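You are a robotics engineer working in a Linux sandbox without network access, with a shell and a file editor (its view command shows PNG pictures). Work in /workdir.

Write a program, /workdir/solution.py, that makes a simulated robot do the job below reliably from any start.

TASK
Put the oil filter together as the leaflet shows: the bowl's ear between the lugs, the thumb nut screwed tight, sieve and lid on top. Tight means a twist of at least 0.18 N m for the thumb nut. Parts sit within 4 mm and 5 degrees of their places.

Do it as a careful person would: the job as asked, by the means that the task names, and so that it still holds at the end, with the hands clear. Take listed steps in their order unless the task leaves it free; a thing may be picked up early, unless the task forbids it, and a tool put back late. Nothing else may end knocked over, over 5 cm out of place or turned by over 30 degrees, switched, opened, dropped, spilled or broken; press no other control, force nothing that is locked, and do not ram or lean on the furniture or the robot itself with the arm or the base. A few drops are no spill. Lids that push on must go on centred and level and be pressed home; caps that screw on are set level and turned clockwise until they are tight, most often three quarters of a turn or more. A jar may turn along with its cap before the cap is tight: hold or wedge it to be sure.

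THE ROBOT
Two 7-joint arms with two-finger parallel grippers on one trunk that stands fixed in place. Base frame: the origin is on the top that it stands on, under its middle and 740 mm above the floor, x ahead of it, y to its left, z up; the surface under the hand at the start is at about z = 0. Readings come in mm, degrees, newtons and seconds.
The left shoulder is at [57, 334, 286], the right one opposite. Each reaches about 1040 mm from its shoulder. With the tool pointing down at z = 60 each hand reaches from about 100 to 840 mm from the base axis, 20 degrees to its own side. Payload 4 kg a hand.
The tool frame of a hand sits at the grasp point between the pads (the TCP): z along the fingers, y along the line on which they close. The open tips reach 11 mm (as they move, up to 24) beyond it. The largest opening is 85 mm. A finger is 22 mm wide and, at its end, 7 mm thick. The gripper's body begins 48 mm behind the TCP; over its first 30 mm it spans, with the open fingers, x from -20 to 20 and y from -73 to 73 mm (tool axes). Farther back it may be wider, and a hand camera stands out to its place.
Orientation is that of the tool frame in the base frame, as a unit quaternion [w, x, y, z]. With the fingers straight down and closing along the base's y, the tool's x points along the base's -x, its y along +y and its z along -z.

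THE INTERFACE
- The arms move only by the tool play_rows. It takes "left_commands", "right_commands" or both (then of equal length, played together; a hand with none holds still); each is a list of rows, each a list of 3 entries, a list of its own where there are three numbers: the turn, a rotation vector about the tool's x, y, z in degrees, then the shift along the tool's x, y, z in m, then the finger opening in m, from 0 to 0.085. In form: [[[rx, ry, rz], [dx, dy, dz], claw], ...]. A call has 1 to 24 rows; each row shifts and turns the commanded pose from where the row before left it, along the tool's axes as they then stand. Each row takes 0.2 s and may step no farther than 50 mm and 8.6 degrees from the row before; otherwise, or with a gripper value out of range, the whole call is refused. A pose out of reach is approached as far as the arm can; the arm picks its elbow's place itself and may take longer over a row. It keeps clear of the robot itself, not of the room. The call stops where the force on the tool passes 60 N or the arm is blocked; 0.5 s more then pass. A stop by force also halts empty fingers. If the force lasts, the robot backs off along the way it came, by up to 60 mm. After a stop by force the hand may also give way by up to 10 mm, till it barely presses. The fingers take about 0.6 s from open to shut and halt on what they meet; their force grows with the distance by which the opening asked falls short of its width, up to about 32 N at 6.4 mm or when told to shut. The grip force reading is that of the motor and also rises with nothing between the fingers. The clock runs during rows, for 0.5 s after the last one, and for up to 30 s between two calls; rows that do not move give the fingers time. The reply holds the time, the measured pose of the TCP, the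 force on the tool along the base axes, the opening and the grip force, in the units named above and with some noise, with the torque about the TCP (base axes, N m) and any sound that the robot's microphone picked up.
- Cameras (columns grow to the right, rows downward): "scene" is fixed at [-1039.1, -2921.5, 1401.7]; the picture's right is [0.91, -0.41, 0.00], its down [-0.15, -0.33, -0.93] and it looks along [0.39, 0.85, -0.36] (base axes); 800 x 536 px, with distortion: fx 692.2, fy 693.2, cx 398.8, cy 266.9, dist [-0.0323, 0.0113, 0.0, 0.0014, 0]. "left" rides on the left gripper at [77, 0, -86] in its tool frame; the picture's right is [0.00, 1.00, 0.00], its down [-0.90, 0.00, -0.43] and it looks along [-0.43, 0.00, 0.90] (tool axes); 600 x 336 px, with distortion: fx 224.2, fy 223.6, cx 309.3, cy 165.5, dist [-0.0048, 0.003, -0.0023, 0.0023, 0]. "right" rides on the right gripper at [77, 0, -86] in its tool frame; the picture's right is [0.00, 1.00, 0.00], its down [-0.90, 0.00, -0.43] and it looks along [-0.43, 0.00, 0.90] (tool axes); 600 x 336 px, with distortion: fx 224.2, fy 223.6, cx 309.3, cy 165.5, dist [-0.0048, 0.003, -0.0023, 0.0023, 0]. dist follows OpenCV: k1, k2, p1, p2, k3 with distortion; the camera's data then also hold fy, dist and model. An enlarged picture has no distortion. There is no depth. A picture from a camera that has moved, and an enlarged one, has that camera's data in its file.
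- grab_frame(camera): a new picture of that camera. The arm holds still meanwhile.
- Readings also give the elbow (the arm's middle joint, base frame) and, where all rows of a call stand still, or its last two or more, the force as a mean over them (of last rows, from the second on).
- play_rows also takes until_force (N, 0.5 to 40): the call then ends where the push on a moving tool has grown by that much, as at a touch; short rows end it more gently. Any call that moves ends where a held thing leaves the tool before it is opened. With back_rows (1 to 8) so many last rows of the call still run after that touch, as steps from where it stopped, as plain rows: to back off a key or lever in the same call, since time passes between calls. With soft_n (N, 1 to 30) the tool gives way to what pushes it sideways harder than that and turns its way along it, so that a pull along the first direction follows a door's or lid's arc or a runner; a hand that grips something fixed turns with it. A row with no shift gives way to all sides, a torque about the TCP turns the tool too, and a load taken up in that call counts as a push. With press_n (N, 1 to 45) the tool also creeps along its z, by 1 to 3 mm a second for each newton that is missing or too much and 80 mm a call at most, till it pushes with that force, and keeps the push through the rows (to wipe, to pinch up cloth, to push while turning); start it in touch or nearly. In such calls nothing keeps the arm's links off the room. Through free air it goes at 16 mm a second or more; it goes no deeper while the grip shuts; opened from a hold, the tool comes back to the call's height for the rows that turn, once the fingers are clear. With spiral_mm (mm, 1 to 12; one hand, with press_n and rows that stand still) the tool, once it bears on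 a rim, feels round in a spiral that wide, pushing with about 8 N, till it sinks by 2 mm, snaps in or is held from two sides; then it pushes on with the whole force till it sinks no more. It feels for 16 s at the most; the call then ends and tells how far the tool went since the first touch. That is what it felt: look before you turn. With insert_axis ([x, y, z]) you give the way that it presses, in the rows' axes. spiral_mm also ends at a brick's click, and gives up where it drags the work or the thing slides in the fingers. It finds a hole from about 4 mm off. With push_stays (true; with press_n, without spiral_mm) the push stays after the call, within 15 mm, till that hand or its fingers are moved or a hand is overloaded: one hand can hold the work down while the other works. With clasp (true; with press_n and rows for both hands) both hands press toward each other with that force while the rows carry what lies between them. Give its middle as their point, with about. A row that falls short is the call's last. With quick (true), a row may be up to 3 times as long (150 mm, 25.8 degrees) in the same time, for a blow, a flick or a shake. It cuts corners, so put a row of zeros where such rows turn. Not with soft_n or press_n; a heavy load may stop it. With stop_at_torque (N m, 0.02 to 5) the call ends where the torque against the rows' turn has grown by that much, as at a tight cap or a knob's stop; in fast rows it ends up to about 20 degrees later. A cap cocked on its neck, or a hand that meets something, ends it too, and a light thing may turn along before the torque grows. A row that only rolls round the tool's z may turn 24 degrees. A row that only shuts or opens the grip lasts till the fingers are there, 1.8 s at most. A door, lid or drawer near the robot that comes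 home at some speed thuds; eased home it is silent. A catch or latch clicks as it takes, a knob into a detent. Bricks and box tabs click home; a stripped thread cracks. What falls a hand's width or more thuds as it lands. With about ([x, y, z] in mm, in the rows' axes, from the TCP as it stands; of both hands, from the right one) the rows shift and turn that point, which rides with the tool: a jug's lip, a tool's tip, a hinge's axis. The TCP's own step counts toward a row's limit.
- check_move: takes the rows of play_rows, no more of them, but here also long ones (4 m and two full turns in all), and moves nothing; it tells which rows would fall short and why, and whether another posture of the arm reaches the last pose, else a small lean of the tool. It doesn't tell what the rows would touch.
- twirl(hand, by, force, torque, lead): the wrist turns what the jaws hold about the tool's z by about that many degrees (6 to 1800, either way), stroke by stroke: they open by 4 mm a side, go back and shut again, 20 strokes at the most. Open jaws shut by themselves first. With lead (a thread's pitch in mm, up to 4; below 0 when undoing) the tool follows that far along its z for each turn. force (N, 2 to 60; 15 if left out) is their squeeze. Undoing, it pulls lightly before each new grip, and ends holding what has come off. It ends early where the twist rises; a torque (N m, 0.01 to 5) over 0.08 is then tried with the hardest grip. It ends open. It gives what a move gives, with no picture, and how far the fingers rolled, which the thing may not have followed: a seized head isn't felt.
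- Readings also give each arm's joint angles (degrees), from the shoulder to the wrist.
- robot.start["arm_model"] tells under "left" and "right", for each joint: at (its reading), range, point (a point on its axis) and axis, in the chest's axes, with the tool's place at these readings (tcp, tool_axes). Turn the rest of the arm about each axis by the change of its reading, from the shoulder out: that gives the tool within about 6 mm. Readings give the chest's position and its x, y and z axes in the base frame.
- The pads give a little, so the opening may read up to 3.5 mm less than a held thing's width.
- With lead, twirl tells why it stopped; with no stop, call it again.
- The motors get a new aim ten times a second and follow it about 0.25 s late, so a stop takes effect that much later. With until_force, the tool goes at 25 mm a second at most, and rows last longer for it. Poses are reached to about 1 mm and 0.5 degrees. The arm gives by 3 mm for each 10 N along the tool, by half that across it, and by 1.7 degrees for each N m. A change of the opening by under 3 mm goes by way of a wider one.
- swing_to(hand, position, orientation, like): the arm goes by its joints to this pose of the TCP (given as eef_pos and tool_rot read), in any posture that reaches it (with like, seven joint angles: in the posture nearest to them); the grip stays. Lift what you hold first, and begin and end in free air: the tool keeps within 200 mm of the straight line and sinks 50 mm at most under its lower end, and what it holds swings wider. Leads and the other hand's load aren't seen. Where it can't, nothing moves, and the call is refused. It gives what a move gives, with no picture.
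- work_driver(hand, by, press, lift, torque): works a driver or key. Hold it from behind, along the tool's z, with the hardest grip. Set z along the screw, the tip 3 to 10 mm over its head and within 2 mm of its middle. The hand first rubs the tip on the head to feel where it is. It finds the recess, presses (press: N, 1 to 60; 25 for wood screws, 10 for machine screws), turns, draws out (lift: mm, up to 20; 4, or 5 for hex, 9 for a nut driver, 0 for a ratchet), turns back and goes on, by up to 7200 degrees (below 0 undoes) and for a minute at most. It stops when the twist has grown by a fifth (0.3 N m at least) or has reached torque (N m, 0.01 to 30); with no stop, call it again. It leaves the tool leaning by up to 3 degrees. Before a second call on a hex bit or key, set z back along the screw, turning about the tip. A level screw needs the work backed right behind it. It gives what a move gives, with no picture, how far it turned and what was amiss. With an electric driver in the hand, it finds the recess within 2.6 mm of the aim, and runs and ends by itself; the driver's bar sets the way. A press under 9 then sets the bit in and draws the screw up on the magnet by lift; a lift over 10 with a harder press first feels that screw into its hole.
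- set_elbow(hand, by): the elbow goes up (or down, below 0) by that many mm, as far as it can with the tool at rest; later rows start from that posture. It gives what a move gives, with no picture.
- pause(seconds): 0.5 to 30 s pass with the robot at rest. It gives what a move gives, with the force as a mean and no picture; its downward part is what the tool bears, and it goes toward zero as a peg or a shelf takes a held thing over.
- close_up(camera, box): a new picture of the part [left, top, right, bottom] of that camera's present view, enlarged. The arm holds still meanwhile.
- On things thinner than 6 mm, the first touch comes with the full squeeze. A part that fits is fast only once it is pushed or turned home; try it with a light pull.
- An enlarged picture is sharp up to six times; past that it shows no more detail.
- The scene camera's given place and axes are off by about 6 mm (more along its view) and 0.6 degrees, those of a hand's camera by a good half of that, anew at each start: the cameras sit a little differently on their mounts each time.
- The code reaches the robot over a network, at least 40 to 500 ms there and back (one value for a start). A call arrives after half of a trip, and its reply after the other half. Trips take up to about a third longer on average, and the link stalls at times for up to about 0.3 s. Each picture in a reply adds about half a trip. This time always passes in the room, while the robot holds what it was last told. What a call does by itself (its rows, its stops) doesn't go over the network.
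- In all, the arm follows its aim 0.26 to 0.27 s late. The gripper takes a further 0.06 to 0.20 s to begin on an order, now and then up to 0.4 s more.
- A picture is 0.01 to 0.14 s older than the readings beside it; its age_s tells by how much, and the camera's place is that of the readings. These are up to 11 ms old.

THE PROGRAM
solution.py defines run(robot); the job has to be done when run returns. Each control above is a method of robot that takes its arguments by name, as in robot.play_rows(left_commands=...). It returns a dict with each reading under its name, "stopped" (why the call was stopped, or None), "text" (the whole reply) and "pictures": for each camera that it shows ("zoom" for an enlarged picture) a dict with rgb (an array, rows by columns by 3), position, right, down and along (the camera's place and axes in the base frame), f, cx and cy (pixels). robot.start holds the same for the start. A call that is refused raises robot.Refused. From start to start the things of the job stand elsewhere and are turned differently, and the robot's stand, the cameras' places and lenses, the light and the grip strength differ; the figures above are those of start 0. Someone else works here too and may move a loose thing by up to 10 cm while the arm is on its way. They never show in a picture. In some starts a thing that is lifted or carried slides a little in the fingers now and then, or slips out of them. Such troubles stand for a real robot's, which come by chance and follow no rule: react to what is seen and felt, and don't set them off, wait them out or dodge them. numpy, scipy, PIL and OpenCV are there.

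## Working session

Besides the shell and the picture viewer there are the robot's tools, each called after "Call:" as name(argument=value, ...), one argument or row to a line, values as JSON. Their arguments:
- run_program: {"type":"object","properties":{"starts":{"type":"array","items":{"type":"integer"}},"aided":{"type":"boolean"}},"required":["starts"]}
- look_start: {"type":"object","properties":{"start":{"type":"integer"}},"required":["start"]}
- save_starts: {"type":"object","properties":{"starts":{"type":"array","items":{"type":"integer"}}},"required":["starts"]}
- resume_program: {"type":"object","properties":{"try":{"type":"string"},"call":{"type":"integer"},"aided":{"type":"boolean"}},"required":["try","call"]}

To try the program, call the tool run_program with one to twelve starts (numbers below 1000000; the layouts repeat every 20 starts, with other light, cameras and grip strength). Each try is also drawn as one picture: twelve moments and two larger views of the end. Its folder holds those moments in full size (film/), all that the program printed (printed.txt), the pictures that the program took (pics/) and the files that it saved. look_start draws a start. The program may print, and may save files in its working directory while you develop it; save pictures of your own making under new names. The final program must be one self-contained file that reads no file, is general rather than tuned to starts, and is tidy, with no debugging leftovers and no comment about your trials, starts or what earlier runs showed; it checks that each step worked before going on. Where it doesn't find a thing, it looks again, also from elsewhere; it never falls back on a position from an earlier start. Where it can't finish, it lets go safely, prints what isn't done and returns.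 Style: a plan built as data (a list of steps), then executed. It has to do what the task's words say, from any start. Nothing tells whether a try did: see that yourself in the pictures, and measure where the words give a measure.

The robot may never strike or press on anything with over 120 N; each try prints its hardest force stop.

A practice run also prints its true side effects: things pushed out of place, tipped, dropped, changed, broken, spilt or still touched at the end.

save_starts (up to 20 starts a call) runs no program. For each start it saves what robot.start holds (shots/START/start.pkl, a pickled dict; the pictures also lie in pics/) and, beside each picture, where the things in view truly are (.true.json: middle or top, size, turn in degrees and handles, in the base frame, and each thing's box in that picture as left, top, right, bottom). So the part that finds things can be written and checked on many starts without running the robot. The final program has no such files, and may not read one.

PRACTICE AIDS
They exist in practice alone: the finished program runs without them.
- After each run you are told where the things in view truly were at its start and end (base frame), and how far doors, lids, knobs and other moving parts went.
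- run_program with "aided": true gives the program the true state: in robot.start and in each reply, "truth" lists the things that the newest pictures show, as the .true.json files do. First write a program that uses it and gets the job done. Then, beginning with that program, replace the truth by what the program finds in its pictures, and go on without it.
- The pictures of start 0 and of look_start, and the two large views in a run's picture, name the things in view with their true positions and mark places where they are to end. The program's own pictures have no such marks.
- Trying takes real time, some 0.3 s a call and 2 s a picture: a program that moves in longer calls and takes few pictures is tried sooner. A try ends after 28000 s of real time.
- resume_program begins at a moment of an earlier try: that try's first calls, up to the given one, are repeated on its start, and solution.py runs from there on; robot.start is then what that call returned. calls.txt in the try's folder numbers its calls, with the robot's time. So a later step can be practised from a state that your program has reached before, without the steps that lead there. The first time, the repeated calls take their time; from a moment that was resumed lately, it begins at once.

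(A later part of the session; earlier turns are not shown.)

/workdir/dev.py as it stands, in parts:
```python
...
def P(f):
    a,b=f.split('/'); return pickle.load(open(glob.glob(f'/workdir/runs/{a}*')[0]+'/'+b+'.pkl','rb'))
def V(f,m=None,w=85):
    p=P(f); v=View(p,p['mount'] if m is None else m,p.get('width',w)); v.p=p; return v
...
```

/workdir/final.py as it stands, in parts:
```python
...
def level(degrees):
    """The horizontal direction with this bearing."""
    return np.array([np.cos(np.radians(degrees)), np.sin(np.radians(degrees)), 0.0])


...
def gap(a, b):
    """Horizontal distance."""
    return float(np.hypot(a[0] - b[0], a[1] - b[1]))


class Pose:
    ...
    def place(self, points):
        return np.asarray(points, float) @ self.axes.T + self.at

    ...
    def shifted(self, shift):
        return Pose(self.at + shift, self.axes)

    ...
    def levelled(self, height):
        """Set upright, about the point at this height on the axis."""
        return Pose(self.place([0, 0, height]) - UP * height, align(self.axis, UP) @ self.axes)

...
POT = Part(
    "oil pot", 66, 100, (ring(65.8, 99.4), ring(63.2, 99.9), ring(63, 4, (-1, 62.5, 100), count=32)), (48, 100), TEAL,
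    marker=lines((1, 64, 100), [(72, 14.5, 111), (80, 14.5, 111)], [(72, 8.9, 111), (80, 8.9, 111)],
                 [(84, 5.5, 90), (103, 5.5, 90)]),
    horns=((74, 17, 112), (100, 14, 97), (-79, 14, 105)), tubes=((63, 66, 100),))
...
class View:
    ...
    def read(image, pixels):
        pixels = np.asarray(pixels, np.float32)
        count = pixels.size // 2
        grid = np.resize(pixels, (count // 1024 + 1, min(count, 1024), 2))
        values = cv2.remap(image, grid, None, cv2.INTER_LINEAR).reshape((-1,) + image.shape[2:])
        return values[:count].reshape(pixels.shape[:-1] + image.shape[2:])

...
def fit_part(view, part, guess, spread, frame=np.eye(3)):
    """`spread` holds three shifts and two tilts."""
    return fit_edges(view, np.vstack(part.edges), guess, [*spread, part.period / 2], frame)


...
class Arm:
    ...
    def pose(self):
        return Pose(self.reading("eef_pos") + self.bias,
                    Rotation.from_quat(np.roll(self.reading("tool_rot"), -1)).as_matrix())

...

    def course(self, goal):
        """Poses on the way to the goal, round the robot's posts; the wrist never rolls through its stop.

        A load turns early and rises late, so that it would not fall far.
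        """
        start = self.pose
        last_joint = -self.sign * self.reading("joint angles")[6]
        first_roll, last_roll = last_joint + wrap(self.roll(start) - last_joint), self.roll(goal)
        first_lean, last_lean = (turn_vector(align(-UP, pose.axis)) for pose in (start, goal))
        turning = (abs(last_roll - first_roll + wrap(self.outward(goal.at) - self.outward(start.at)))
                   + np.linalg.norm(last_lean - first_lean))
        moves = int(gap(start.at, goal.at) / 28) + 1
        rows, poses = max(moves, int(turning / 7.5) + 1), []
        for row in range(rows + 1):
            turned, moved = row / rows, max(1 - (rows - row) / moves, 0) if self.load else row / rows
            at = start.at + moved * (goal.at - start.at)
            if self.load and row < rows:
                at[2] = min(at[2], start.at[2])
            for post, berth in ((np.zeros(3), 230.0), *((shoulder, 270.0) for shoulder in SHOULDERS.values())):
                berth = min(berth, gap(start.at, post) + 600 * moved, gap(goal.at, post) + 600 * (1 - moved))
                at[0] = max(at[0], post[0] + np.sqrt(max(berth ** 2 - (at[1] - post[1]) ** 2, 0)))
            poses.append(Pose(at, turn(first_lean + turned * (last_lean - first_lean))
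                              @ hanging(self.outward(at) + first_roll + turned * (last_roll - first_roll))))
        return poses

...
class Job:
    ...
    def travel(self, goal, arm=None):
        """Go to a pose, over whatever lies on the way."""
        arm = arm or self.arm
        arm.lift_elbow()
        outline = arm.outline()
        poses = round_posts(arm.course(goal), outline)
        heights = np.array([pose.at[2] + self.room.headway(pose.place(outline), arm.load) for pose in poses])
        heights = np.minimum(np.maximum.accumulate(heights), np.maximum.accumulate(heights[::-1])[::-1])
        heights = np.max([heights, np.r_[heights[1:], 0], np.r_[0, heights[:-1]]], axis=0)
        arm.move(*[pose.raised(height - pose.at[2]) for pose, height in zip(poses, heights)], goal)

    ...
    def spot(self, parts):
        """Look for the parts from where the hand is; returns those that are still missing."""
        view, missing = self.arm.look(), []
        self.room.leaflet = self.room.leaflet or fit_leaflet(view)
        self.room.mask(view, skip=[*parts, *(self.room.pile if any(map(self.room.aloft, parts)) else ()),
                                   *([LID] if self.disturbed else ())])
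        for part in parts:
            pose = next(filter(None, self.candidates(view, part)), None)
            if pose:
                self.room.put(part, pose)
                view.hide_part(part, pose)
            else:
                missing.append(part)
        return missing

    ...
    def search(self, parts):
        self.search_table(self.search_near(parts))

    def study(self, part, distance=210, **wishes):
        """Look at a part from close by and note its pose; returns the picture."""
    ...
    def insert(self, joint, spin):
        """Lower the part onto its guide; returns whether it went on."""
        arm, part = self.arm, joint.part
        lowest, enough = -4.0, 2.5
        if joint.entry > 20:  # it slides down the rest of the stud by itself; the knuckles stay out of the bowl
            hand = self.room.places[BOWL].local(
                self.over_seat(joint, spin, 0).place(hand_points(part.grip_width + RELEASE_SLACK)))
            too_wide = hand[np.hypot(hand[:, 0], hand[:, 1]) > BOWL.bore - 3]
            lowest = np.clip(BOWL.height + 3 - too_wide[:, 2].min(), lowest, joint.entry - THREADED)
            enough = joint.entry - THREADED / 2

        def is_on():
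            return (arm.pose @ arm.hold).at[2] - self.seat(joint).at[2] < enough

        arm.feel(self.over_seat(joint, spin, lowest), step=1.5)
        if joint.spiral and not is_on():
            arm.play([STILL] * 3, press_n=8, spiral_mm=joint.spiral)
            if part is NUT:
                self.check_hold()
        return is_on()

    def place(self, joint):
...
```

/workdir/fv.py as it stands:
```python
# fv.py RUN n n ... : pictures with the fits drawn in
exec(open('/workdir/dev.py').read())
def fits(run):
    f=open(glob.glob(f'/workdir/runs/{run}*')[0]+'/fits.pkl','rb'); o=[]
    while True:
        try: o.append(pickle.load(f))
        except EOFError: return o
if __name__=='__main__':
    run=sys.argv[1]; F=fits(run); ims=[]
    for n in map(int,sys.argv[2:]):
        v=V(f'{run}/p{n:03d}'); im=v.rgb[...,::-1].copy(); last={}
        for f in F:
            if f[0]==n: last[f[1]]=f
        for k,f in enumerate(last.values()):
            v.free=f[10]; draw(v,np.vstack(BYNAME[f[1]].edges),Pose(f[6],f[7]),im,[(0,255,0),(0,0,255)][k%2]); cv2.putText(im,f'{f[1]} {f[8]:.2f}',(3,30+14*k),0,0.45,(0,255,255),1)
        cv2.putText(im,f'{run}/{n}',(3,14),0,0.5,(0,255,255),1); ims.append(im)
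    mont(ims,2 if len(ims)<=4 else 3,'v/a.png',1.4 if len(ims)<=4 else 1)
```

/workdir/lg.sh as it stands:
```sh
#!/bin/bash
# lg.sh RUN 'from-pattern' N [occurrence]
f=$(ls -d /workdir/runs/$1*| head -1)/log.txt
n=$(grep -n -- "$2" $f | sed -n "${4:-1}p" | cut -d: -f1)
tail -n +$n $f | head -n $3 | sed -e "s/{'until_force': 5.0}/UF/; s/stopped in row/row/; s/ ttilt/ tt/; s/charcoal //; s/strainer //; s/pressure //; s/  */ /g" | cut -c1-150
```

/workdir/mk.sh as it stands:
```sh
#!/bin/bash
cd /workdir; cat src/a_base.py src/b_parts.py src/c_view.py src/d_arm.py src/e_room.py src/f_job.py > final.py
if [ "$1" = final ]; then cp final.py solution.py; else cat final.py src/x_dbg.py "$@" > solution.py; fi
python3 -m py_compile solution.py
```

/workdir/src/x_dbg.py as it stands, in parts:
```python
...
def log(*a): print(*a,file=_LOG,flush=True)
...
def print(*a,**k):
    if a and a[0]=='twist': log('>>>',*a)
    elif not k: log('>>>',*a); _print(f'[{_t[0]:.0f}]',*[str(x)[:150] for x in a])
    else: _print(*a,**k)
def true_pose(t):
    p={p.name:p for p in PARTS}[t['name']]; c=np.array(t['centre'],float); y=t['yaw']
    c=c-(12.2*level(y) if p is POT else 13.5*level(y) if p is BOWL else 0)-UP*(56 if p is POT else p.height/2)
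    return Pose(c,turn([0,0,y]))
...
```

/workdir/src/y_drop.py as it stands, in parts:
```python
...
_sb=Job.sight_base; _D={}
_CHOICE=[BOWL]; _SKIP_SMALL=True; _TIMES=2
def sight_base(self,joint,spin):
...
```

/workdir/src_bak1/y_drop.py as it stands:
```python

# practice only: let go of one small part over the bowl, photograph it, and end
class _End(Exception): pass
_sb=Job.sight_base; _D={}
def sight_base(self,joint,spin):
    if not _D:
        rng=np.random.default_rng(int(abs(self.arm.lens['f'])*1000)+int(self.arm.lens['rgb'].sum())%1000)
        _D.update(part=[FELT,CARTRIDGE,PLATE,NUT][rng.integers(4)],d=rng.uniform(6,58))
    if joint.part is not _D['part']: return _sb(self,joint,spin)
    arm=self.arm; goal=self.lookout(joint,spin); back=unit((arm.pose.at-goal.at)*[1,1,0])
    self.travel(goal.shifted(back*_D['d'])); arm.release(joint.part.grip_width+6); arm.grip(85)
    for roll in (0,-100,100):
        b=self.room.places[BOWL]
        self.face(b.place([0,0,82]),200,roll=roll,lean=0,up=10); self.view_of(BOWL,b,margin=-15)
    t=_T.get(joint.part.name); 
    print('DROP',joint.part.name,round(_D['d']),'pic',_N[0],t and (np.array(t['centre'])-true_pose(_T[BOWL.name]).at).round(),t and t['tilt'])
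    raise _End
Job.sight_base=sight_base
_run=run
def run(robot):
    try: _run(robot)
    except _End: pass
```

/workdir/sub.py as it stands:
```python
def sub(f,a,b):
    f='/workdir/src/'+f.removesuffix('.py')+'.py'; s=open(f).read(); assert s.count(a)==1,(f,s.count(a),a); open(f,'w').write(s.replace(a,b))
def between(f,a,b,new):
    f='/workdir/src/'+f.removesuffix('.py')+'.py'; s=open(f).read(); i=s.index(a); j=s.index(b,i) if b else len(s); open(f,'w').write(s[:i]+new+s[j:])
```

```bash
cd /workdir && cat > t_pot.py <<'EOF'
import glob,re,sys,numpy as np
np.set_printoptions(suppress=True,precision=2,linewidth=170)
for pat in sys.argv[1:]:
  for f in sorted(glob.glob(f'runs/{pat}_*/log.txt')):
    out=[]; side=''; last=None
    for l in open(f):
        m=re.search(r'#(\d+) (.) close_up',l)
        if m: side=m[2]+m[1]
        m=re.search(r'fit oil pot \[(.*?)\] tilt .*sup (\S+) seen (\S+) (?:err \[(.*?)\])?',l)
        if m: last=f"{side} {np.array((m[4] or m[1]).split(),float).round(1)} {m[2]}"
        if 'spin oil pot' in l: out.append(last)
    print(f[5:17],' | '.join(out[:3]))
EOF
python3 t_pot.py 025 027 028
```

```text
025_start106 r50 [ 0.4 -1.6  0.3] 0.83 | l64 [ 0.4 -0.3  0.7] 0.67 | l79 [-0.3 -0.6  0.1] 0.60
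025_start122 r43 [-0.2 -0.5 -0.3] 0.65 | l64 [-0.3 -0.8 -1.5] 0.63 | l78 [ 0.1 -0.1 -1.8] 0.59
025_start124 r43 [-0.   0.4 -2.8] 0.70 | l63 [-0.6 -0.6 -1.5] 0.64 | l79 [-0.4 -0.7 -1.5] 0.66
025_start130 r42 [ 0.1  0.9 -2.7] 0.65 | l61 [ 0.4  0.2 -0.4] 0.66 | l76 [ 0.2  0.5 -1.2] 0.64
025_start132 r40 [ 0.6 -2.6  3. ] 0.72 | l62 [ 1.4 -0.6 -0.5] 0.66 | l76 [ 1.  -0.1 -1.5] 0.58
025_start133 r42 [ 0.3 -1.4 -1.8] 0.69 | l58 [-0.2 -1.7  0.2] 0.69 | l81 [-0.3 -1.9 -0.6] 0.69
025_start134 r43 [-0.2 -0.7  1.1] 0.76 | l63 [-0.5 -0.7 -0.2] 0.65 | l78 [-0.4 -1.1 -0.2] 0.65
025_start135 r47 [ 0.6 -1.8  1.3] 0.81 | l64 [ 1.7 -1.2 -1.6] 0.67 | l78 [ 1.1 -0.4 -0.7] 0.65
025_start136 r42 [0.1 0.2 1. ] 0.78 | l60 [-0.4  0.5  0.2] 0.73 | l75 [-1.   0.  -0.7] 0.69
025_start137 r41 [-0.8 -0.6  0.5] 0.74 | l59 [-0.4 -0.8  0.5] 0.69 | l74 [-1.1 -1.  -0.2] 0.73
025_start59/ r49 [-0.8 -0.9  0.9] 0.80 | l59 [-1.1 -0.8  0.2] 0.76 | l91 [-1.2 -0.3 -1. ] 0.69
025_start70/ r42 [ 0.2 -0.   0.7] 0.73 | l61 [-0.1  0.8 -0.2] 0.70 | l91 [ 0.1  1.  -1.4] 0.66
027_start148 l59 [ 0.5 -1.  -1. ] 0.70 | l254 [ 0.4  0.4 -0.1] 0.53
027_start152 l62 [ 1.4 -1.6  0.6] 0.73 | l115 [ 1.3 -1.  -0.1] 0.53
027_start153 l58 [ 0.5 -0.6 -1. ] 0.68
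027_start154 l59 [-0.7 -1.   0.7] 0.70 | l113 [ 0.1 -0.9  0. ] 0.81
027_start155 l61 [ 0.6 -0.4  0.4] 0.69 | l135 [ 1.   0.1 -0. ] 0.57
027_start156 l57 [-0.6  0.9  0.3] 0.67 | l159 [-0.  -0.   0.5] 0.66
027_start157 l58 [-0.5  0.2 -0.4] 0.64 | l112 [-2.1  0.7 -1.5] 0.58
027_start158 r51 [-1.  -1.2  1. ] 0.81
027_start159 l60 [-0.3 -0.1  0. ] 0.74 | r139 [-1.1 -0.3  0.1] 0.74
027_start160 l60 [-0.3  0.7 -1.2] 0.66 | l140 [-0.9  1.2 -2.9] 0.65
027_start161 l63 [ 0.6 -0.2 -0.2] 0.69 | l145 [ 0.4  0.4 -0.9] 0.64
027_start162 l59 [-0.1 -1.1 -1. ] 0.65 | l211 [-0.6  0.  -0.2] 0.56
028_start163 l62 [409.8 142.7  -0.6] 0.66 | l83 [414.4 144.6  -3.2] 0.46 | l93 [409.6 143.   -0.8] 0.62
028_start164 l62 [343.6 265.5  -0.3] 0.64 | l78 [343.6 264.2  -1.9] 0.60
028_start165 l62 [347.7 194.8  -1.7] 0.65 | l100 [347.  195.6  -1.5] 0.57
028_start166 l63 [267.6 258.6  -0.1] 0.69 | l79 [267.2 259.1  -1.7] 0.78
028_start167 r51 [380.7 139.4   0.1] 0.76 | l69 [381.2 138.6  -0.7] 0.66
028_start168 l56 [215.5 238.    0.3] 0.73 | l113 [213.7 237.2  -1.7] 0.49 | l122 [214.4 239.3  -0.2] 0.35
028_start169 l59 [255.8 246.   -0.4] 0.67 | l76 [255.2 246.4  -1.7] 0.52
028_start170 l60 [305.7 228.1   0.5] 0.74 | l76 [306.1 228.8   0.8] 0.64
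028_start171 r55 [184.9 155.5  -0.2] 0.74 | r138 [183.9 154.7  -2.5] 0.54
028_start172 l62 [301.1 164.4  -0.6] 0.64 | l92 [299.7 164.   -2.8] 0.56
028_start173 l76 [365.9 195.2  -1.4] 0.65 | l96 [367.  194.8  -2.9] 0.51 | l105 [364.5 195.1  -2.4] 0.54
028_start174 l59 [327.2 187.5  -0.2] 0.70 | l75 [327.5 186.6  -1.8] 0.60
```

```bash
cd /workdir && cat > t_pot2.py <<'EOF'
exec(open('/workdir/fv.py').read().split("if __name__")[0])
import re
TRUE={163:(401,135,-131),164:(332,263,-173),165:(345,184,-103),166:(256,259,178),167:(370,136,-163),168:(227,238,-4),169:(254,234,-96),170:(301,238,116),171:(172,156,178),172:(312,162,-15),173:(365,184,-90),174:(316,182,-150)}
E={}
for d in sorted(glob.glob('runs/02[78]_*')):
    run=d.split('/')[1]; F=fits(run); seen=set(); study=None
    for f in F:
        if f[1]!='oil pot': continue
        p=P(f'{run}/p{f[0]:03d}')
        if not p['hold']: study=Pose(f[6],f[7]); continue
        if f[0] in seen: continue
        seen.add(f[0]); v=V(f'{run}/p{f[0]:03d}'); v.free=f[10]; v.layers={}
        if p['truth']: t=[true_pose(t) for t in p['truth'] if t['name']=='oil pot'][0].at
        else: x,y,a=TRUE[int(run[9:])]; t=np.array([x,y,0])-12.2*level(a)
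        out=[]
        g=Pose(study.at+[3,-2,0],study.axes)
        for name,sp in (('free',None),('z.3',[4,4,0.3,0,0]),('z1',[4,4,1,0,0])):
            if sp is None:
                r=fit_part(v,POT,g,[4,4,4,2,2]); r=fit_part(v,POT,r.pose.levelled(100),[.5,.5,1,0,0])
            else: r=fit_part(v,POT,g,sp)
            e=r.pose.at-t; E.setdefault(name,[]).append(np.hypot(*e[:2])); out.append(f'{name} {e.round(1)} {r.support:.2f}')
        E.setdefault('study',[]).append(gap(study.at,t))
        print(run[9:],f[0],'study',(study.at-t).round(1),*out,flush=True)
for k,e in E.items(): print(k,np.mean(e).round(2),np.max(e).round(2))
EOF
python3 t_pot2.py
```

```text
148 250 study [ 0.5  0.  -1. ] free [-2.4 -0.3 -2.7] 0.52 z.3 [-0.5  0.2 -1.3] 0.52 z1 [-0.6  0.2 -1.5] 0.53
148 254 study [ 0.5  0.  -1. ] free [-0.5  0.2 -1.5] 0.52 z.3 [ 0.2  0.4 -0.3] 0.53 z1 [ 0.3  0.4 -0.1] 0.54
152 115 study [ 1.4 -1.6  0.6] free [ 1.2 -1.5 -0.7] 0.57 z.3 [ 1.2 -0.4  0.6] 0.59 z1 [ 1.2 -0.5  0.6] 0.58
154 113 study [-0.7 -1.   0.7] free [ 0.  -0.9  0. ] 0.82 z.3 [ 0.1 -0.9  0.1] 0.81 z1 [ 0.  -0.9  0. ] 0.81
155 135 study [ 0.6 -0.4  0.4] free [ 1.   0.  -0.2] 0.59 z.3 [ 1.   0.1 -0.1] 0.59 z1 [ 1.   0.  -0.1] 0.60
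156 124 study [-0.6  0.9  0.3] free [-1.7  0.5 -1.3] 0.41 z.3 [-0.4  1.6  0.5] 0.40 z1 [-0.2  0.5 -0.5] 0.49
156 128 study [-0.6  0.9  0.3] free [-2.1  1.4 -2.2] 0.42 z.3 [0.2 0.4 0.4] 0.46 z1 [0.1 0.4 0.3] 0.46
156 132 study [-0.6  0.9  0.3] free [-0.3  0.4 -0.4] 0.47 z.3 [-0.2  0.5 -0.3] 0.47 z1 [-0.3  0.4 -0.4] 0.48
156 136 study [-0.6  0.9  0.3] free [-1.1  1.6  0.1] 0.40 z.3 [-1.   1.6  0.3] 0.41 z1 [-0.8  1.7  0.3] 0.41
156 159 study [-0.6  0.9  0.3] free [ 0.  -0.1  0.6] 0.64 z.3 [-0.  -0.   0.5] 0.64 z1 [-0.1 -0.   0.5] 0.63
157 112 study [-0.5  0.2 -0.4] free [-2.2  0.7 -1.7] 0.59 z.3 [-1.4  0.2 -0.7] 0.57 z1 [-1.6  0.3 -1. ] 0.58
159 139 study [-0.3 -0.1  0. ] free [-1.1 -0.3  0.1] 0.73 z.3 [-1.1 -0.3  0.2] 0.72 z1 [-1.1 -0.3  0.1] 0.72
160 140 study [-0.3  0.7 -1.2] free [-0.9  1.2 -2.9] 0.62 z.3 [-0.8  1.  -2.6] 0.62 z1 [-0.9  1.2 -2.8] 0.61
161 141 study [ 0.6  1.  -0.2] free [ 0.7  0.4 -0.4] 0.49 z.3 [ 0.6  0.6 -0.2] 0.52 z1 [ 0.5  0.6 -0.2] 0.52
161 145 study [ 0.6  1.  -0.2] free [ 0.3  0.6 -1.2] 0.65 z.3 [ 0.4  0.5 -1. ] 0.66 z1 [ 0.3  0.7 -1.2] 0.66
162 199 study [-0.1 -0.1 -1. ] free [-0.5 -0.2 -0.1] 0.55 z.3 [-1.2  0.5 -1.2] 0.50 z1 [-1.2  0.5 -1.3] 0.51
162 203 study [-0.1 -0.1 -1. ] free [-1.3  0.5 -1.5] 0.52 z.3 [-1.   0.4 -1.1] 0.50 z1 [-1.1  0.5 -1.3] 0.50
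162 207 study [-0.1 -0.1 -1. ] free [-0.4 -0.  -0. ] 0.56 z.3 [-1.2  0.7 -1.3] 0.50 z1 [-1.3  0.7 -1.5] 0.51
162 211 study [-0.1 -0.1 -1. ] free [-0.5  0.  -0. ] 0.56 z.3 [-1.3  0.6 -1.3] 0.51 z1 [-1.4  0.7 -1.4] 0.51
163 78 study [ 0.8 -1.5 -0.6] free [ 1.5 -2.3 -1.7] 0.46 z.3 [ 0.8 -1.5 -1. ] 0.46 z1 [ 1.1 -1.8 -1.4] 0.48
163 83 study [ 0.8 -1.5 -0.6] free [ 2.  -2.4 -2. ] 0.45 z.3 [ 1.  -1.4 -1.2] 0.48 z1 [ 1.5 -1.9 -1.6] 0.48
163 93 study [ 0.8 -1.5 -0.6] free [ 0.6 -1.2 -0.8] 0.62 z.3 [ 0.6 -1.2 -0.8] 0.63 z1 [ 0.6 -1.2 -0.8] 0.63
164 78 study [-0.5  1.  -0.3] free [-0.5 -0.3 -1.9] 0.64 z.3 [-0.7  0.  -1.4] 0.60 z1 [-0.5 -0.2 -1.9] 0.62
165 100 study [ 0.  -1.1 -1.7] free [-0.8 -0.2 -1.5] 0.58 z.3 [-0.8 -0.3 -1.3] 0.60 z1 [-0.4 -1.1 -0.1] 0.57
166 79 study [-0.6  0.  -0.1] free [-1.   0.6 -1.8] 0.78 z.3 [-0.9  0.5 -1.6] 0.77 z1 [-1.1  0.6 -1.8] 0.78
167 69 study [-0.9 -0.2  0.1] free [-0.5 -1.  -0.8] 0.66 z.3 [-0.4 -0.8 -0.6] 0.66 z1 [-0.5 -0.9 -0.7] 0.66
168 109 study [ 0.6 -0.8  0.3] free [ 3.2 -0.3  0.5] 0.45 z.3 [ 3.1 -0.2  0.4] 0.45 z1 [ 3.1 -0.2  0.4] 0.45
168 113 study [ 0.6 -0.8  0.3] free [2.3 0.5 0.1] 0.44 z.3 [ 1.8 -0.4  0.6] 0.45 z1 [ 2.2  0.4 -0. ] 0.44
168 122 study [ 0.6 -0.8  0.3] free [ 0.5 -1.2 -0.1] 0.50 z.3 [ 0.5 -1.4  0. ] 0.50 z1 [ 0.5 -1.3 -0.1] 0.49
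169 76 study [ 0.5 -0.1 -0.4] free [-0.   0.3 -1.6] 0.52 z.3 [ 0.2  0.4 -1.3] 0.51 z1 [-0.1  0.3 -1.7] 0.52
170 76 study [-0.7  1.1  0.5] free [-0.4  1.7  0.6] 0.60 z.3 [-0.3  1.7  0.7] 0.61 z1 [-0.3  1.7  0.7] 0.62
171 138 study [ 0.7 -0.1 -0.2] free [-0.2 -0.5 -2.2] 0.53 z.3 [0.5 0.7 0.1] 0.53 z1 [0.5 0.7 0.1] 0.54
172 92 study [ 0.9 -0.7 -0.6] free [-0.4 -1.1 -2.6] 0.56 z.3 [ 0.9 -0.2  0.1] 0.56 z1 [ 0.8 -0.3  0. ] 0.56
173 96 study [ 0.9 -1.  -1.4] free [ 2.1 -1.4 -2.9] 0.51 z.3 [ 0.6 -0.8 -1.5] 0.49 z1 [ 0.6 -0.8 -1.6] 0.49
173 105 study [ 0.9 -1.  -1.4] free [ 0.6 -1.2 -0.9] 0.51 z.3 [-0.2 -1.1 -1.9] 0.52 z1 [-1.4 -1.1 -3.1] 0.56
173 114 study [ 0.9 -1.  -1.4] free [-1.1 -1.2 -3.1] 0.49 z.3 [-0.3 -1.1 -2.3] 0.49 z1 [-1.2 -1.2 -3.2] 0.50
173 123 study [ 0.9 -1.  -1.4] free [-1.3 -1.  -3. ] 0.53 z.3 [-1.4 -1.  -3.1] 0.54 z1 [-1.8 -1.  -3.5] 0.56
173 132 study [ 0.9 -1.  -1.4] free [-1.7 -0.8 -3.8] 0.57 z.3 [-1.2 -0.9 -3.3] 0.55 z1 [-1.6 -0.8 -3.7] 0.57
173 141 study [ 0.9 -1.  -1.4] free [-1.8 -0.9 -3.4] 0.55 z.3 [-1.6 -0.9 -3.2] 0.53 z1 [-1.7 -0.9 -3.3] 0.54
173 170 study [ 0.9 -1.  -1.4] free [ 1.6 -0.6 -2.3] 0.57 z.3 [ 1.3 -0.5 -2. ] 0.59 z1 [ 1.4 -0.5 -2.1] 0.58
174 75 study [ 0.6 -0.6 -0.2] free [ 0.9 -1.4 -1.7] 0.61 z.3 [ 0.4 -0.6 -0.4] 0.55 z1 [ 0.7 -1.1 -1.3] 0.63
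free 1.44 3.17
z.3 1.18 3.13
z1 1.29 3.12
study 1.0 2.17
```

```bash
cd /workdir && cat > /tmp/e.py <<'EOF'
from sub import *
sub('f_job','''            if pose:
                turned = base is POT''','''            if pose:
                sight = pose.place([0, 0, base.height]) - view.camera.at  # its height is better known than its distance
                pose = pose.shifted(sight * (guess.at[2] - pose.at[2]) / sight[2])
                turned = base is POT''')
sub('f_job','''        lowest, enough = -4.0, 2.5
''','''        lowest, enough = -4.0, max(2.5, joint.entry / 3)
''')
EOF
python3 /tmp/e.py; for r in 165:held 166:held 171:missed 172:missed; do s=${r%:*}; n=$(grep -n ">>>.*${r#*:}" runs/028_start$s/log.txt | head -1 | cut -d: -f1); echo "== $s"; sed -n "$((n-16)),$((n+1))p" runs/028_start$s/log.txt | grep -v "miss \|close_up" | sed -e "s/{'until_force': 5.0}/UF/; s/  */ /g" | cut -c1-190; done
```

```text
== 165
 #68 l play 1 t=164.4 [219.8 429. 158.8] roll -2 lean 20.1 w 20.0 F [-0.1 -0.9 0.3] T [-0.02 -0.01 0.02] J [-17 14 17 128 -3 59 6] dE 17 
 #69 l play 1 t=165.3 [220.3 425.2 123.9] roll -1 lean 20.3 w 20.0 F [-0.2 -0.7 -1.2] T [-0.03 0.02 -0.01] J [-17 19 16 131 -5 51 8] dE 24 
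 #70 l play 24 UF t=170.8 [218.3 427.8 76.3] roll -2 lean 20.1 w 20.0 F [-0.4 0.8 0.1] T [0. 0. 0.01] J [-20 26 15 134 -8 40 11] dE 31 
 #71 l play 3 UF t=172.0 [218.3 428.5 70.2] roll -2 lean 20.1 w 20.0 F [-0.7 0. -0.2] T [ 0.01 0.01 -0.04] J [-20 28 14 135 -8 39 12] dE 31 
 #72 l play 1 t=173.3 [218.3 428.4 70.7] roll -2 lean 20.0 w 7.9 F [ 0.2 -1.3 -0.5] T [0.02 0. 0. ] J [-20 28 14 135 -8 39 12] dE 33 
 #73 l play 2 t=174.3 [218.2 428.5 90.8] roll -2 lean 19.7 w 7.9 F [ 0.2 -0.5 -1.8] T [ 0.03 -0.03 0.03] J [-20 24 16 134 -7 43 10] dE 29 
 fit strainer bowl [215.44 424.02 23.81] tilt 3.8 spin 33.52 sup 0.64 seen 0.26 
 spin strainer bowl 34.09
place strainer bowl
sight_base strainer bowl 
 #75 l play 24 t=182.4 [219.5 429.3 137.3] roll -51 lean 9.8 w 7.9 F [ 0.2 0.6 -1.7] T [-0.01 -0.02 0. ] J [-90 18 -87 145 42 44 -11] dE 122 
 text ['left hand out of reach, approached as far as the arm can: row 18 (row 18: joint 4 at its end (1 is at the shoulder); short by 1.0 mm and 4.0 degrees)', "left joints allow a turn abou
>>> set the bowl in the pot, its ear between the lugs: the left hand was held up: it fell short
let_go
== 166
 fit oil pot lid [325.76 22.51 6.14] tilt 0.2 spin 0.00 sup 0.98 seen 1.00 
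 #20 l play 11 t=54.1 [285. 170.5 205.4] roll 30 lean 0.3 w 85.3 F [-0.2 0.1 0. ] T [-0.01 0. -0.02] J [ 34 3 -2 124 0 52 -30] dE 8 
 fit oil pot lid [324.78 21.89 7.49] tilt 0.7 spin 0.00 sup 0.90 seen 1.00 
 #22 l play 13 t=58.5 [311.3 -4.8 207.7] roll 123 lean 0.4 w 85.3 F [-0.4 -0.1 0.3] T [-0.01 -0.04 0. ] J [ 56 21 4 100 -1 60 -122] dE 1 
 fit oil pot lid [325.26 21.16 6.83] tilt 0.5 spin 0.00 sup 0.92 seen 1.00 
 mount (array([ 1.76, -1.15, -1.12, -0.14, -0.26, -0.21]), np.float64(0.11615700688263556))
 fit oil pot lid [325.71 21.86 7.45] tilt 0.1 spin 0.00 sup 0.91 seen 1.00 
 fit oil pot lid [325.71 21.86 7.45] tilt 0.0 spin 0.00 sup 0.92 seen 1.00 
 #24 l play 24 t=66.6 [229.3 605.5 380.5] roll 1 lean 0.4 w 85.3 F [ 0.5 -0.3 0.7] T [-0.03 0.02 -0.02] J [11 0 71 93 0 87 1] dE 3 
 #25 l play 1 t=67.5 [229.6 605.3 380.3] roll 1 lean 0.3 w 85.3 F [-0.2 -0.5 0. ] T [ 0.01 0. -0.02] J [11 0 71 93 0 87 0] dE 2 
 #26 r play 24 t=73.0 [308.7 -9.1 220.4] roll -113 lean 0.4 w 85.1 F [-0.2 -0.1 -0.7] T [-0.01 0. 0.01] J [ 26 23 -35 100 15 62 -127] dE 75 
>>> calibrate the right camera: the right hand was held up: it fell short
let_go
== 171
 -> right [261.7 342.07 71.6 ] roll 17 lean 10 0.5s
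 #81 l play 17 t=252.6 [232.3 600.7 378.4] roll 3 lean 0.0 w 85.1 F [-0.5 0. -0.4] T [0.01 0.04 0.02] J [-10 0 48 94 0 87 -2] dE 3 
 #82 r play 24 t=258.6 [256.1 -18.6 251.8] roll 10 lean 6.2 w 85.4 F [ 0.6 0.3 -0.3] T [0.03 0.04 0.02] J [ 77 8 26 110 -9 58 20] dE 23 
 #83 r play 15 t=262.6 [266.8 342.7 164.2] roll 17 lean 9.8 w 85.4 F [ 0. -0.4 -0.2] T [0.02 0. 0.04] J [ 77 55 16 46 -18 71 25] dE 28 
 fit strainer bowl [261.53 346.2 7.05] tilt 0.5 spin 95.51 sup 0.80 seen 1.00 
 fit strainer bowl [261.96 346.12 7.04] tilt 0.0 spin 95.51 sup 0.78 seen 1.00 
 #85 r play 1 t=266.8 [266.8 342.5 163.2] roll 17 lean 9.9 w 19.5 F [-0.2 -0.2 0.8] T [0. 0.01 0.02] J [ 77 55 16 46 -18 71 26] dE 28 
 #86 r play 2 t=268.2 [261.6 341.8 124.2] roll 16 lean 9.8 w 19.5 F [ 0. 0.2 -0.2] T [ 0.02 -0.01 0.02] J [ 78 56 16 51 -18 65 26] dE 29 
 #87 r play 24 UF t=274.1 [263.5 343.9 75.1] roll 17 lean 10.4 w 19.5 F [-1.1 0. 0.4] T [ 0.03 -0.01 0.01] J [ 77 59 14 54 -18 58 28] dE 29 
 #88 r play 3 UF t=275.7 [263.4 344.7 71.2] roll 17 lean 10.5 w 19.5 F [0.8 0.5 2.3] T [-0.01 0.07 0.01] J [ 77 60 14 54 -18 58 28] dE 26 
 #89 r play 1 t=277.2 [264. 344.1 69.2] roll 17 lean 10.5 w 0.0 F [-0.5 -0.5 0. ] T [-0.03 -0.03 0. ] J [ 77 60 14 54 -18 58 28] dE 27 
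>>> set the bowl in the pot, its ear between the lugs: the fingers missed the strainer bowl
let_go
== 172
plan_grasp strainer bowl 
 -> left [284.74 425.49 69.28] roll 7 lean 0 0.2s
 #65 l set_ 0 {'hand': 'left', 'by': 300} t=167.9 [234.7 432. 263.2] roll -37 lean 14.7 w 85.2 F [-0.6 -0.1 -0.7] T [-0.02 0. -0.01] J [-25 -22 15 132 -6 58 49] dE 68 
 text ['left hand out of reach, approached as far as the arm can: row 1']
 #66 l play 12 t=171.1 [284.9 425. 157.5] roll 7 lean 0.2 w 85.2 F [-0.2 0. -0.9] T [ 0.02 -0.02 0.03] J [-20 5 3 134 0 41 -7] dE 4 
 fit strainer bowl [284.64 426.13 7.6 ] tilt 0.4 spin 31.92 sup 0.75 seen 1.00 
 fit strainer bowl [284.56 425.69 7.39] tilt 0.0 spin 31.92 sup 0.74 seen 1.00 
 #68 l play 1 t=174.2 [285. 425. 158.5] roll 7 lean 0.1 w 20.0 F [-0.8 0.2 0. ] T [-0.02 -0.03 -0.01] J [-20 5 3 134 0 41 -7] dE 5 
 #69 l play 1 t=175.2 [284.9 425.9 123.6] roll 7 lean 0.2 w 20.0 F [-0.5 0.6 -0.1] T [-0.01 -0.02 0.01] J [-20 11 3 137 -1 32 -6] dE 2 
 #70 l play 24 UF t=180.8 [285.2 426.1 75.5] roll 7 lean 0.3 w 20.0 F [-1.3 -0.3 0. ] T [-0.01 0. 0. ] J [-22 20 2 141 -3 19 -3] dE 2 
 #71 l play 3 UF t=182.1 [285.4 426. 70.8] roll 7 lean 0.4 w 20.0 F [ 0.1 -0.7 2.6] T [ 0.01 0.01 -0.03] J [-22 21 2 142 -3 18 -3] dE 4 
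 #72 l play 1 t=183.3 [285.2 426.2 69.6] roll 7 lean 0.4 w 0.0 F [-0.8 -0.3 0.4] T [-0.02 0.02 0.02] J [-22 21 2 142 -3 17 -3] dE 2 
>>> set the bowl in the pot, its ear between the lugs: the fingers missed the strainer bowl
let_go
```

```bash
cd /workdir && for r in 171:missed 172:missed; do s=${r%:*}; n=$(grep -n ">>>.*${r#*:}" runs/028_start$s/log.txt | head -1 | cut -d: -f1); echo "== $s"; sed -n "$((n)),$((n+24))p" runs/028_start$s/log.txt | grep -v "miss \|close_up" | sed -e "s/{'until_force': 5.0}/UF/; s/  */ /g" | cut -c1-130; done; grep -n -A2 "#75 l" runs/028_start165/log.txt | cut -c1-600; grep -B3 -A1 "#26 r" runs/028_start166/log.txt | cut -c1-300; grep -n "^ *7[45]\b" runs/028_start165/calls.txt | cut -c1-300
```

```text
== 171
>>> set the bowl in the pot, its ear between the lugs: the fingers missed the strainer bowl
let_go
 #90 r play 1 t=279.0 [264. 344.1 69.5] roll 17 lean 10.5 w 8.1 F [ 0.5 -0.5 0.3] T [0. 0.05 0. ] J [ 77 60 14 54 -18 58 28] dE 29
 #91 r play 6 t=281.4 [262.7 343.6 156.6] roll 17 lean 10.4 w 8.1 F [ 0.4 0.4 -1.1] T [-0.02 0.03 0. ] J [ 77 55 16 48 -18 69 26] 
recover strainer bowl
 #92 r play 1 t=283.3 [262.5 344. 156.7] roll 17 lean 10.5 w 85.2 F [-0.5 -0.1 -0.7] T [-0.03 0.04 0.01] J [ 77 55 16 48 -18 69 26
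 #93 r play 10 t=286.7 [245.6 299.2 281.1] roll -0 lean 15.0 w 85.2 F [ 0.3 0.1 -0.2] T [ 0.01 -0.03 0.01] J [ 83 39 21 58 -16 70 
 #94 r grab_frame
 fit strainer bowl [289.91 337.22 6.99] tilt 0.5 spin 95.51 sup 0.82 seen 1.00 
 fit strainer bowl [290.22 336.75 6.78] tilt 0.0 spin 95.51 sup 0.80 seen 1.00 
 -> recover False
pick strainer bowl
hover strainer bowl
 #96 r play 24 t=296.4 [ 326. -272.8 350.6] roll -1 lean 5.5 w 85.2 F [-0.2 0. 0. ] T [0.01 0.02 0. ] J [ 65 -14 46 107 5 80 -9] d
 #97 r play 15 t=300.5 [ 230.9 -600. 384.4] roll -2 lean 0.3 w 85.2 F [ 0.6 -0.3 -0.2] T [-0.02 0.01 0. ] J [ 42 -20 77 93 19 91 -
study strainer bowl
 #98 l play 15 t=304.6 [238.6 334.8 262.7] roll 0 lean 15.1 w 85.1 F [-0.6 0.1 -0.9] T [-0.02 0. 0.01] J [ 14 -29 8 136 7 58 -12] 
 fit strainer bowl [290.29 337.29 7.96] tilt 0.4 spin 95.51 sup 0.82 seen 1.00 
 fit strainer bowl [289.94 337.03 8.08] tilt 0.0 spin 95.51 sup 0.80 seen 1.00 
== 172
>>> set the bowl in the pot, its ear between the lugs: the fingers missed the strainer bowl
let_go
 #73 l play 1 t=184.4 [285.2 426.2 69.7] roll 7 lean 0.4 w 7.7 F [-0.3 -0.2 -0.5] T [ 0. -0.01 0.01] J [-22 21 2 142 -3 17 -3] dE 
 #74 l play 6 t=186.4 [284.3 425.5 154.8] roll 7 lean 0.3 w 7.7 F [-0.3 0.8 -0.3] T [-0.01 -0.02 0. ] J [-21 5 3 134 -1 40 -5] dE 
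recover strainer bowl
 #75 l play 1 t=188.0 [284.4 425.5 154.4] roll 7 lean 0.4 w 84.9 F [-0.2 0. -0.2] T [-0.03 -0.01 0.03] J [-21 6 3 134 -1 40 -5] dE
 #76 l play 15 t=191.8 [244.9 455.1 283.8] roll -71 lean 15.0 w 84.9 F [0.4 0.5 0. ] T [-0.02 0. -0.01] J [-35 -12 17 123 -13 68 9
 #77 l grab_frame
 fit strainer bowl [313.78 430.56 7.15] tilt 0.1 spin 31.92 sup 0.73 seen 1.00 
 fit strainer bowl [313.84 430.41 7.11] tilt 0.0 spin 31.92 sup 0.72 seen 1.00 
 -> recover False
pick strainer bowl
hover strainer bowl
study strainer bowl
 #79 l play 6 t=196.4 [285.4 470.4 261.9] roll -86 lean 15.2 w 84.9 F [-0.5 0.3 -0.6] T [-0.04 -0.01 0.03] J [-32 -2 18 119 -16 66
 fit strainer bowl [313.43 431.31 7.02] tilt 0.7 spin 31.92 sup 0.75 seen 1.00 
 fit strainer bowl [313.62 430.49 7.13] tilt 0.0 spin 31.92 sup 0.74 seen 1.00 
 spin strainer bowl 31.21
plan_grasp strainer bowl 
 -> left [313.62 430.49 69.33] roll -37 lean 0 0.2s
162:  #75 l play 24  t=182.4 [219.5 429.3 137.3] roll -51 lean 9.8 w 7.9 F [ 0.2  0.6 -1.7] T [-0.01 -0.02  0.  ] J [-90  18 -87 145  42  44 -11] dE 122  
163-        text ['left hand out of reach, approached as far as the arm can: row 18 (row 18: joint 4 at its end (1 is at the shoulder); short by 1.0 mm and 4.0 degrees)', "left joints allow a turn about the tool's z of: [220.0, -190.0]"]
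164->>> set the bowl in the pot, its ear between the lugs: the left hand was held up: it fell short
  #24 l play 24  t=66.6 [229.3 605.5 380.5] roll 1 lean 0.4 w 85.3 F [ 0.5 -0.3  0.7] T [-0.03  0.02 -0.02] J [11  0 71 93  0 87  1] dE 3  
  #25 l play 1  t=67.5 [229.6 605.3 380.3] roll 1 lean 0.3 w 85.3 F [-0.2 -0.5  0. ] T [ 0.01  0.   -0.02] J [11  0 71 93  0 87  0] dE 2  
        miss [-0.4  5.3  0.3] [-0.2  0.1 -0.2]
  #26 r play 24  t=73.0 [308.7  -9.1 220.4] roll -113 lean 0.4 w 85.1 F [-0.2 -0.1 -0.7] T [-0.01  0.    0.01] J [  26   23  -35  100   15   62 -127] dE 75  
>>> calibrate the right camera: the right hand was held up: it fell short
74:74 174.4 s close_up
75:75 182.4 s play_rows
```

```bash
cd /workdir && ./lg.sh 028_start173 'sight_base oil pot lid' 50 1 | grep -v "miss \|close_up" | cut -c1-125; ./lg.sh 028_start163 '^snug' 40 1 | grep -v "miss \|close_up" | sed -e "s/{'press_n': 8}//" | cut -c1-125 | head -32
```

```text
sight_base oil pot lid 
 #423 l play 9 t=889.0 [333.3 65.1 209.6] roll 28 lean 0.5 w 27.4 F [ 0.2 0. -0.4] T [-0.02 0. 0.02] J [ 47 16 4 106 -1 58 -2
 fit oil pot lid [332.41 66.33 162.22] tilt 0.2 spin -15.63 sup 0.83 seen 0.70 
 fit crumb sieve [366.86 196.57 112.66] tilt 0.3 spin -90.23 sup 0.70 seen 0.80 
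 fit crumb sieve [366.8 196.9 112.38] tilt 0.0 spin -90.23 sup 0.70 seen 0.80 
line_up oil pot lid 
 #426 l play 7 t=894.0 [368.4 196.3 208.6] roll 8 lean 0.4 w 27.4 F [ 0.5 -0.3 -1.1] T [ 0.04 0.01 -0.01] J [ 31 11 9 114 -2 
 #427 l play 4 UF t=895.4 [367.5 195.5 191.4] roll 8 lean 1.0 w 27.4 F [-0.5 -0.6 -0.9] T [ 0.03 -0.01 0.01] J [ 31 13 9 116 
 fit oil pot lid [366.23 196.33 144.04] tilt 0.9 spin -15.20 sup 0.87 seen 0.70 
 #429 l play 1 t=896.9 [367.2 196.4 191. ] roll 8 lean 0.2 w 27.4 F [ 0.8 0.3 -1.1] T [0.02 0.02 0.01] J [ 31 12 9 117 -2 51 
insert oil pot lid 
 #430 l play 12 UF t=899.7 [367.3 196.4 179.3] roll 8 lean 0.1 w 27.4 F [0. 0.2 0.9] T [-0.01 0.02 0.03] J [ 31 13 9 118 -2 4
 -> insert True
 #431 l play 5 {'press_n': 12} t=901.3 [367.3 196.4 179.3] roll 8 lean 0.2 w 27.4 F [-0.8 1.2 12.1] T [-0.02 0.12 -0.01] J [ 
 #432 l play 1 t=903.2 [367.3 196.3 179.3] roll 8 lean 0.1 w 34.9 F [ 0.7 -0.4 -0.1] T [0.01 0.02 0.02] J [ 30 13 9 118 -2 49
 #433 l play 3 t=904.5 [366.8 196.6 219.9] roll 8 lean 0.2 w 34.9 F [ 0.7 0.2 -0.1] T [ 0.03 -0.03 -0.03] J [ 31 9 8 114 -2 5
sits oil pot lid
study oil pot lid
 #434 l play 1 t=905.7 [367. 196.3 219.8] roll 8 lean 0.2 w 85.3 F [-0.3 -0.2 -0.1] T [-0.03 -0.01 -0.04] J [ 31 9 8 114 -2 5
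 #435 l play 8 t=908.0 [317.7 203.6 334.2] roll 18 lean 15.0 w 85.3 F [-0.6 -0.2 -0.4] T [ 0.01 -0.05 -0.01] J [ 34 -13 1 115
 fit oil pot lid [367.62 196.96 133.35] tilt 0.8 spin -90.22 sup 0.79 seen 1.00 
 fit oil pot lid [367.45 196.77 133.96] tilt 0.0 spin -90.23 sup 0.72 seen 1.00 
 -> sits False
>>> put the lid on: the oil pot lid isn't in its place
let_go
 #437 l play 1 t=910.3 [317.8 204.2 334. ] roll 18 lean 14.8 w 85.3 F [ 0.9 -1.1 -0.1] T [0.01 0.03 0. ] J [ 34 -13 1 114 7 6
recover oil pot lid
 #438 l play 15 t=914.0 [361.5 246.2 410.8] roll -68 lean 15.4 w 85.3 F [-0.3 0. 0.7] T [ 0.01 -0.01 0. ] J [ 39 -5 35 94 -12
 #439 l grab_frame
 fit oil pot lid [367.37 196.1 130.96] tilt 0.2 spin -90.23 sup 0.90 seen 1.00 
 fit oil pot lid [367.37 196.09 130.99] tilt 0.0 spin -90.23 sup 0.91 seen 1.00 
sits oil pot lid
study oil pot lid
 #441 l play 5 t=917.6 [373.5 245.3 335.7] roll -83 lean 14.8 w 85.3 F [-0.3 0.2 0.2] T [ 0. -0.01 0.02] J [ 37 2 38 101 -16 
 fit oil pot lid [367.67 196.25 130.52] tilt 0.6 spin -90.23 sup 0.86 seen 1.00 
snug
 #265 r play 4  t=589.8 [409.2 144.1 120.7] roll 62 lean 0.1 w 31.9 F [-1.1 -1. 8.2] T [-0.07 0.04 0.11] J [ 31 58 -52 68 44 
 #266 r play 4  t=591.2 [409.2 144.1 120.5] roll 58 lean 0.2 w 31.9 F [-0.7 -0.8 8.3] T [-0.08 0.02 0.12] J [ 31 57 -52 68 44
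 #267 r play 4  t=592.6 [409.3 143.9 119.7] roll 54 lean 0.3 w 31.9 F [ 0. -0.9 7.6] T [-0.05 0.05 0.12] J [ 32 57 -50 68 43 
 #268 r play 4  t=594.1 [409.3 144. 119.2] roll 50 lean 0.3 w 31.6 F [-0.4 -0.4 6.8] T [-0.03 0.05 0.09] J [ 32 57 -50 68 42 
 #269 r play 4  t=595.5 [409.6 144. 118.7] roll 46 lean 0.2 w 31.3 F [-1.8 -1.5 6.7] T [-0.01 0.01 0.07] J [ 32 57 -49 68 41 
 #270 r play 4  t=596.9 [409.7 144.3 118.5] roll 42 lean 0.2 w 31.3 F [-1. -2. 8.3] T [-0.07 0.07 0.16] J [ 32 56 -48 68 41 7
 #271 r play 4  t=598.3 [409.7 144.4 118.4] roll 39 lean 0.3 w 30.6 F [-1.1 -1.9 8.8] T [-0.01 0.06 0.15] J [ 33 56 -47 68 40
 #272 r play 4  t=599.8 [409.8 144.4 118.2] roll 34 lean 0.2 w 30.6 F [-1.4 -1.3 7.7] T [-0.07 -0.04 0.22] J [ 33 56 -46 69 3
 #273 r play 4  t=601.2 [410. 144.3 118. ] roll 31 lean 0.3 w 31.2 F [-0.9 -1.8 8.3] T [-0.04 0.01 0.23] J [ 34 55 -45 69 38 
 #274 r play 4  t=602.6 [410.3 144.2 117.9] roll 26 lean 0.2 w 31.2 F [ 1. -0.6 7.8] T [0.03 0.05 0.27] J [ 34 55 -44 68 38 7
 #275 r play 4  t=604.0 [410.6 144.3 117.6] roll 23 lean 0.3 w 31.6 F [-0.3 -1. 6.5] T [-0.1 -0.01 0.25] J [ 34 55 -43 68 37 
 #276 r play 4  t=605.5 [410.8 144.4 117.1] roll 19 lean 0.4 w 31.6 F [0.3 0.5 7.6] T [-0.05 -0.01 0.21] J [ 35 55 -42 68 36 
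 #277 r play 4  t=606.9 [411.1 144.2 116.5] roll 14 lean 0.3 w 32.1 F [1. 0.1 7.1] T [0.03 0.04 0.14] J [ 35 54 -41 68 35 69 
 #278 r play 4  t=608.3 [411. 144.1 115.4] roll 10 lean 0.2 w 32.1 F [0.2 0.8 7.5] T [-0.01 0.03 0.19] J [ 35 54 -40 69 34 68
 #279 r play 4  t=609.7 [410.9 144.1 115. ] roll 6 lean 0.3 w 31.6 F [ 0.9 -3.6 7.9] T [0.04 0.04 0. ] J [ 36 54 -39 69 33 68
 #280 r play 4  t=611.1 [411. 144.1 114.5] roll 2 lean 0.3 w 31.6 F [2.3 0.3 7.9] T [-0.03 0. 0.1 ] J [ 36 54 -38 69 32 68 -1
 #281 r play 4  t=612.6 [411.2 144. 114. ] roll -2 lean 0.3 w 31.3 F [ 1.8 -2.6 8. ] T [0.05 0.04 0.11] J [ 36 53 -37 69 32 6
 #282 r play 4  t=614.0 [411.4 144.1 113.7] roll -5 lean 0.1 w 30.6 F [ 1.5 -0.2 8.2] T [-0.01 0. 0.27] J [ 37 53 -36 69 31 6
 #283 r play 4  t=615.4 [411.3 143.8 113.3] roll -9 lean 0.2 w 31.2 F [ 1.2 -2. 9.5] T [-0.07 -0.02 0.22] J [ 37 53 -35 69 30
 #284 r play 4  t=616.8 [411.4 143.7 112.7] roll -13 lean 0.2 w 31.3 F [ 1.6 -2.6 9.3] T [0.04 0.03 0.13] J [ 38 53 -34 69 29
 -> snug 0.27
 #285 r play 1 t=618.8 [411.4 143.7 112.7] roll -13 lean 0.2 w 43.7 F [ 0.3 0.2 -0.1] T [ 0.01 0.01 -0.02] J [ 38 53 -34 69 2
 #286 r play 7 t=621.8 [409. 143.1 107.6] roll 135 lean 0.1 w 43.7 F [-0.4 -0.6 0.1] T [-0.01 0.01 0. ] J [ 28 64 -64 69 55 7
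 #287 r play 1 t=622.6 [408.3 142.6 119.9] roll 135 lean 0.5 w 43.7 F [-0.7 -0.3 -0.2] T [-0.02 -0.01 0. ] J [ 28 63 -64 68 5
 #288 r play 1 t=624.4 [408.1 142.8 120.1] roll 135 lean 0.5 w 32.0 F [ 0.2 -0.2 0.6] T [ 0. 0.05 -0.01] J [ 28 63 -64 68 55 
stroke 
 #289 r play 24 {'press_n': 8, 'stop_at_torque': 0.12} t=625.3 [407.7 143.3 119.9] roll 134 lean 0.4 w 32.0 F [-1.7 0.9 -0.5]
 -> stroke row 2 (right hand): the torque grew by the amount asked; the commanded pose is now the measured one
snug
 #290 r play 4  t=626.7 [408.9 143.2 119.7] roll 131 lean 0.5 w 32.0 F [-1. 0. 7.1] T [0.07 0. 0.15] J [ 28 62 -63 68 54 79 9
 #291 r play 4  t=628.1 [409.3 143.5 119.1] roll 127 lean 0.6 w 32.0 F [-0.4 0.8 7.4] T [-0.02 0. 0.12] J [ 29 62 -62 68 53 7
```

```bash
cd /workdir && cat > /tmp/e.py <<'EOF'
from sub import *
sub('d_arm','''    def course(self, goal):
        """Poses on the way to the goal, round the robot's posts; the wrist never rolls through its stop.

        A load turns early and rises late, so that it would not fall far.
        """''','''    def course(self, goal, low):
        """Poses on the way to the goal, round the robot's posts; the wrist never rolls through its stop.

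        With `low` the hand turns first and rises last, if the arm allows, so that a load is never high for long.
        """''')
sub('d_arm','''/ moves, 0) if self.load else row / rows''','''/ moves, 0) if low else row / rows''')
sub('d_arm','''            if self.load and row < rows:''','''            if low and row < rows:''')
sub('d_arm','''(last_roll - first_roll))))
        return poses''','''(last_roll - first_roll))))
        return self.course(goal, low=False) if low and max(map(self.strain, poses)) == np.inf else poses''')
sub('f_job','''arm.course(goal), outline)''','''arm.course(goal, low=bool(arm.load)), outline)''')
EOF
python3 /tmp/e.py; sed -i 's/_CHOICE=\[BOWL\]; _SKIP_SMALL=True; _TIMES=2/_CHOICE=[BOWL,BOWL,SIEVE,LID,LID]; _SKIP_SMALL=True; _TIMES=2/' src/y_drop.py; ./mk.sh src/y_drop.py
```

```text
(no output)
```

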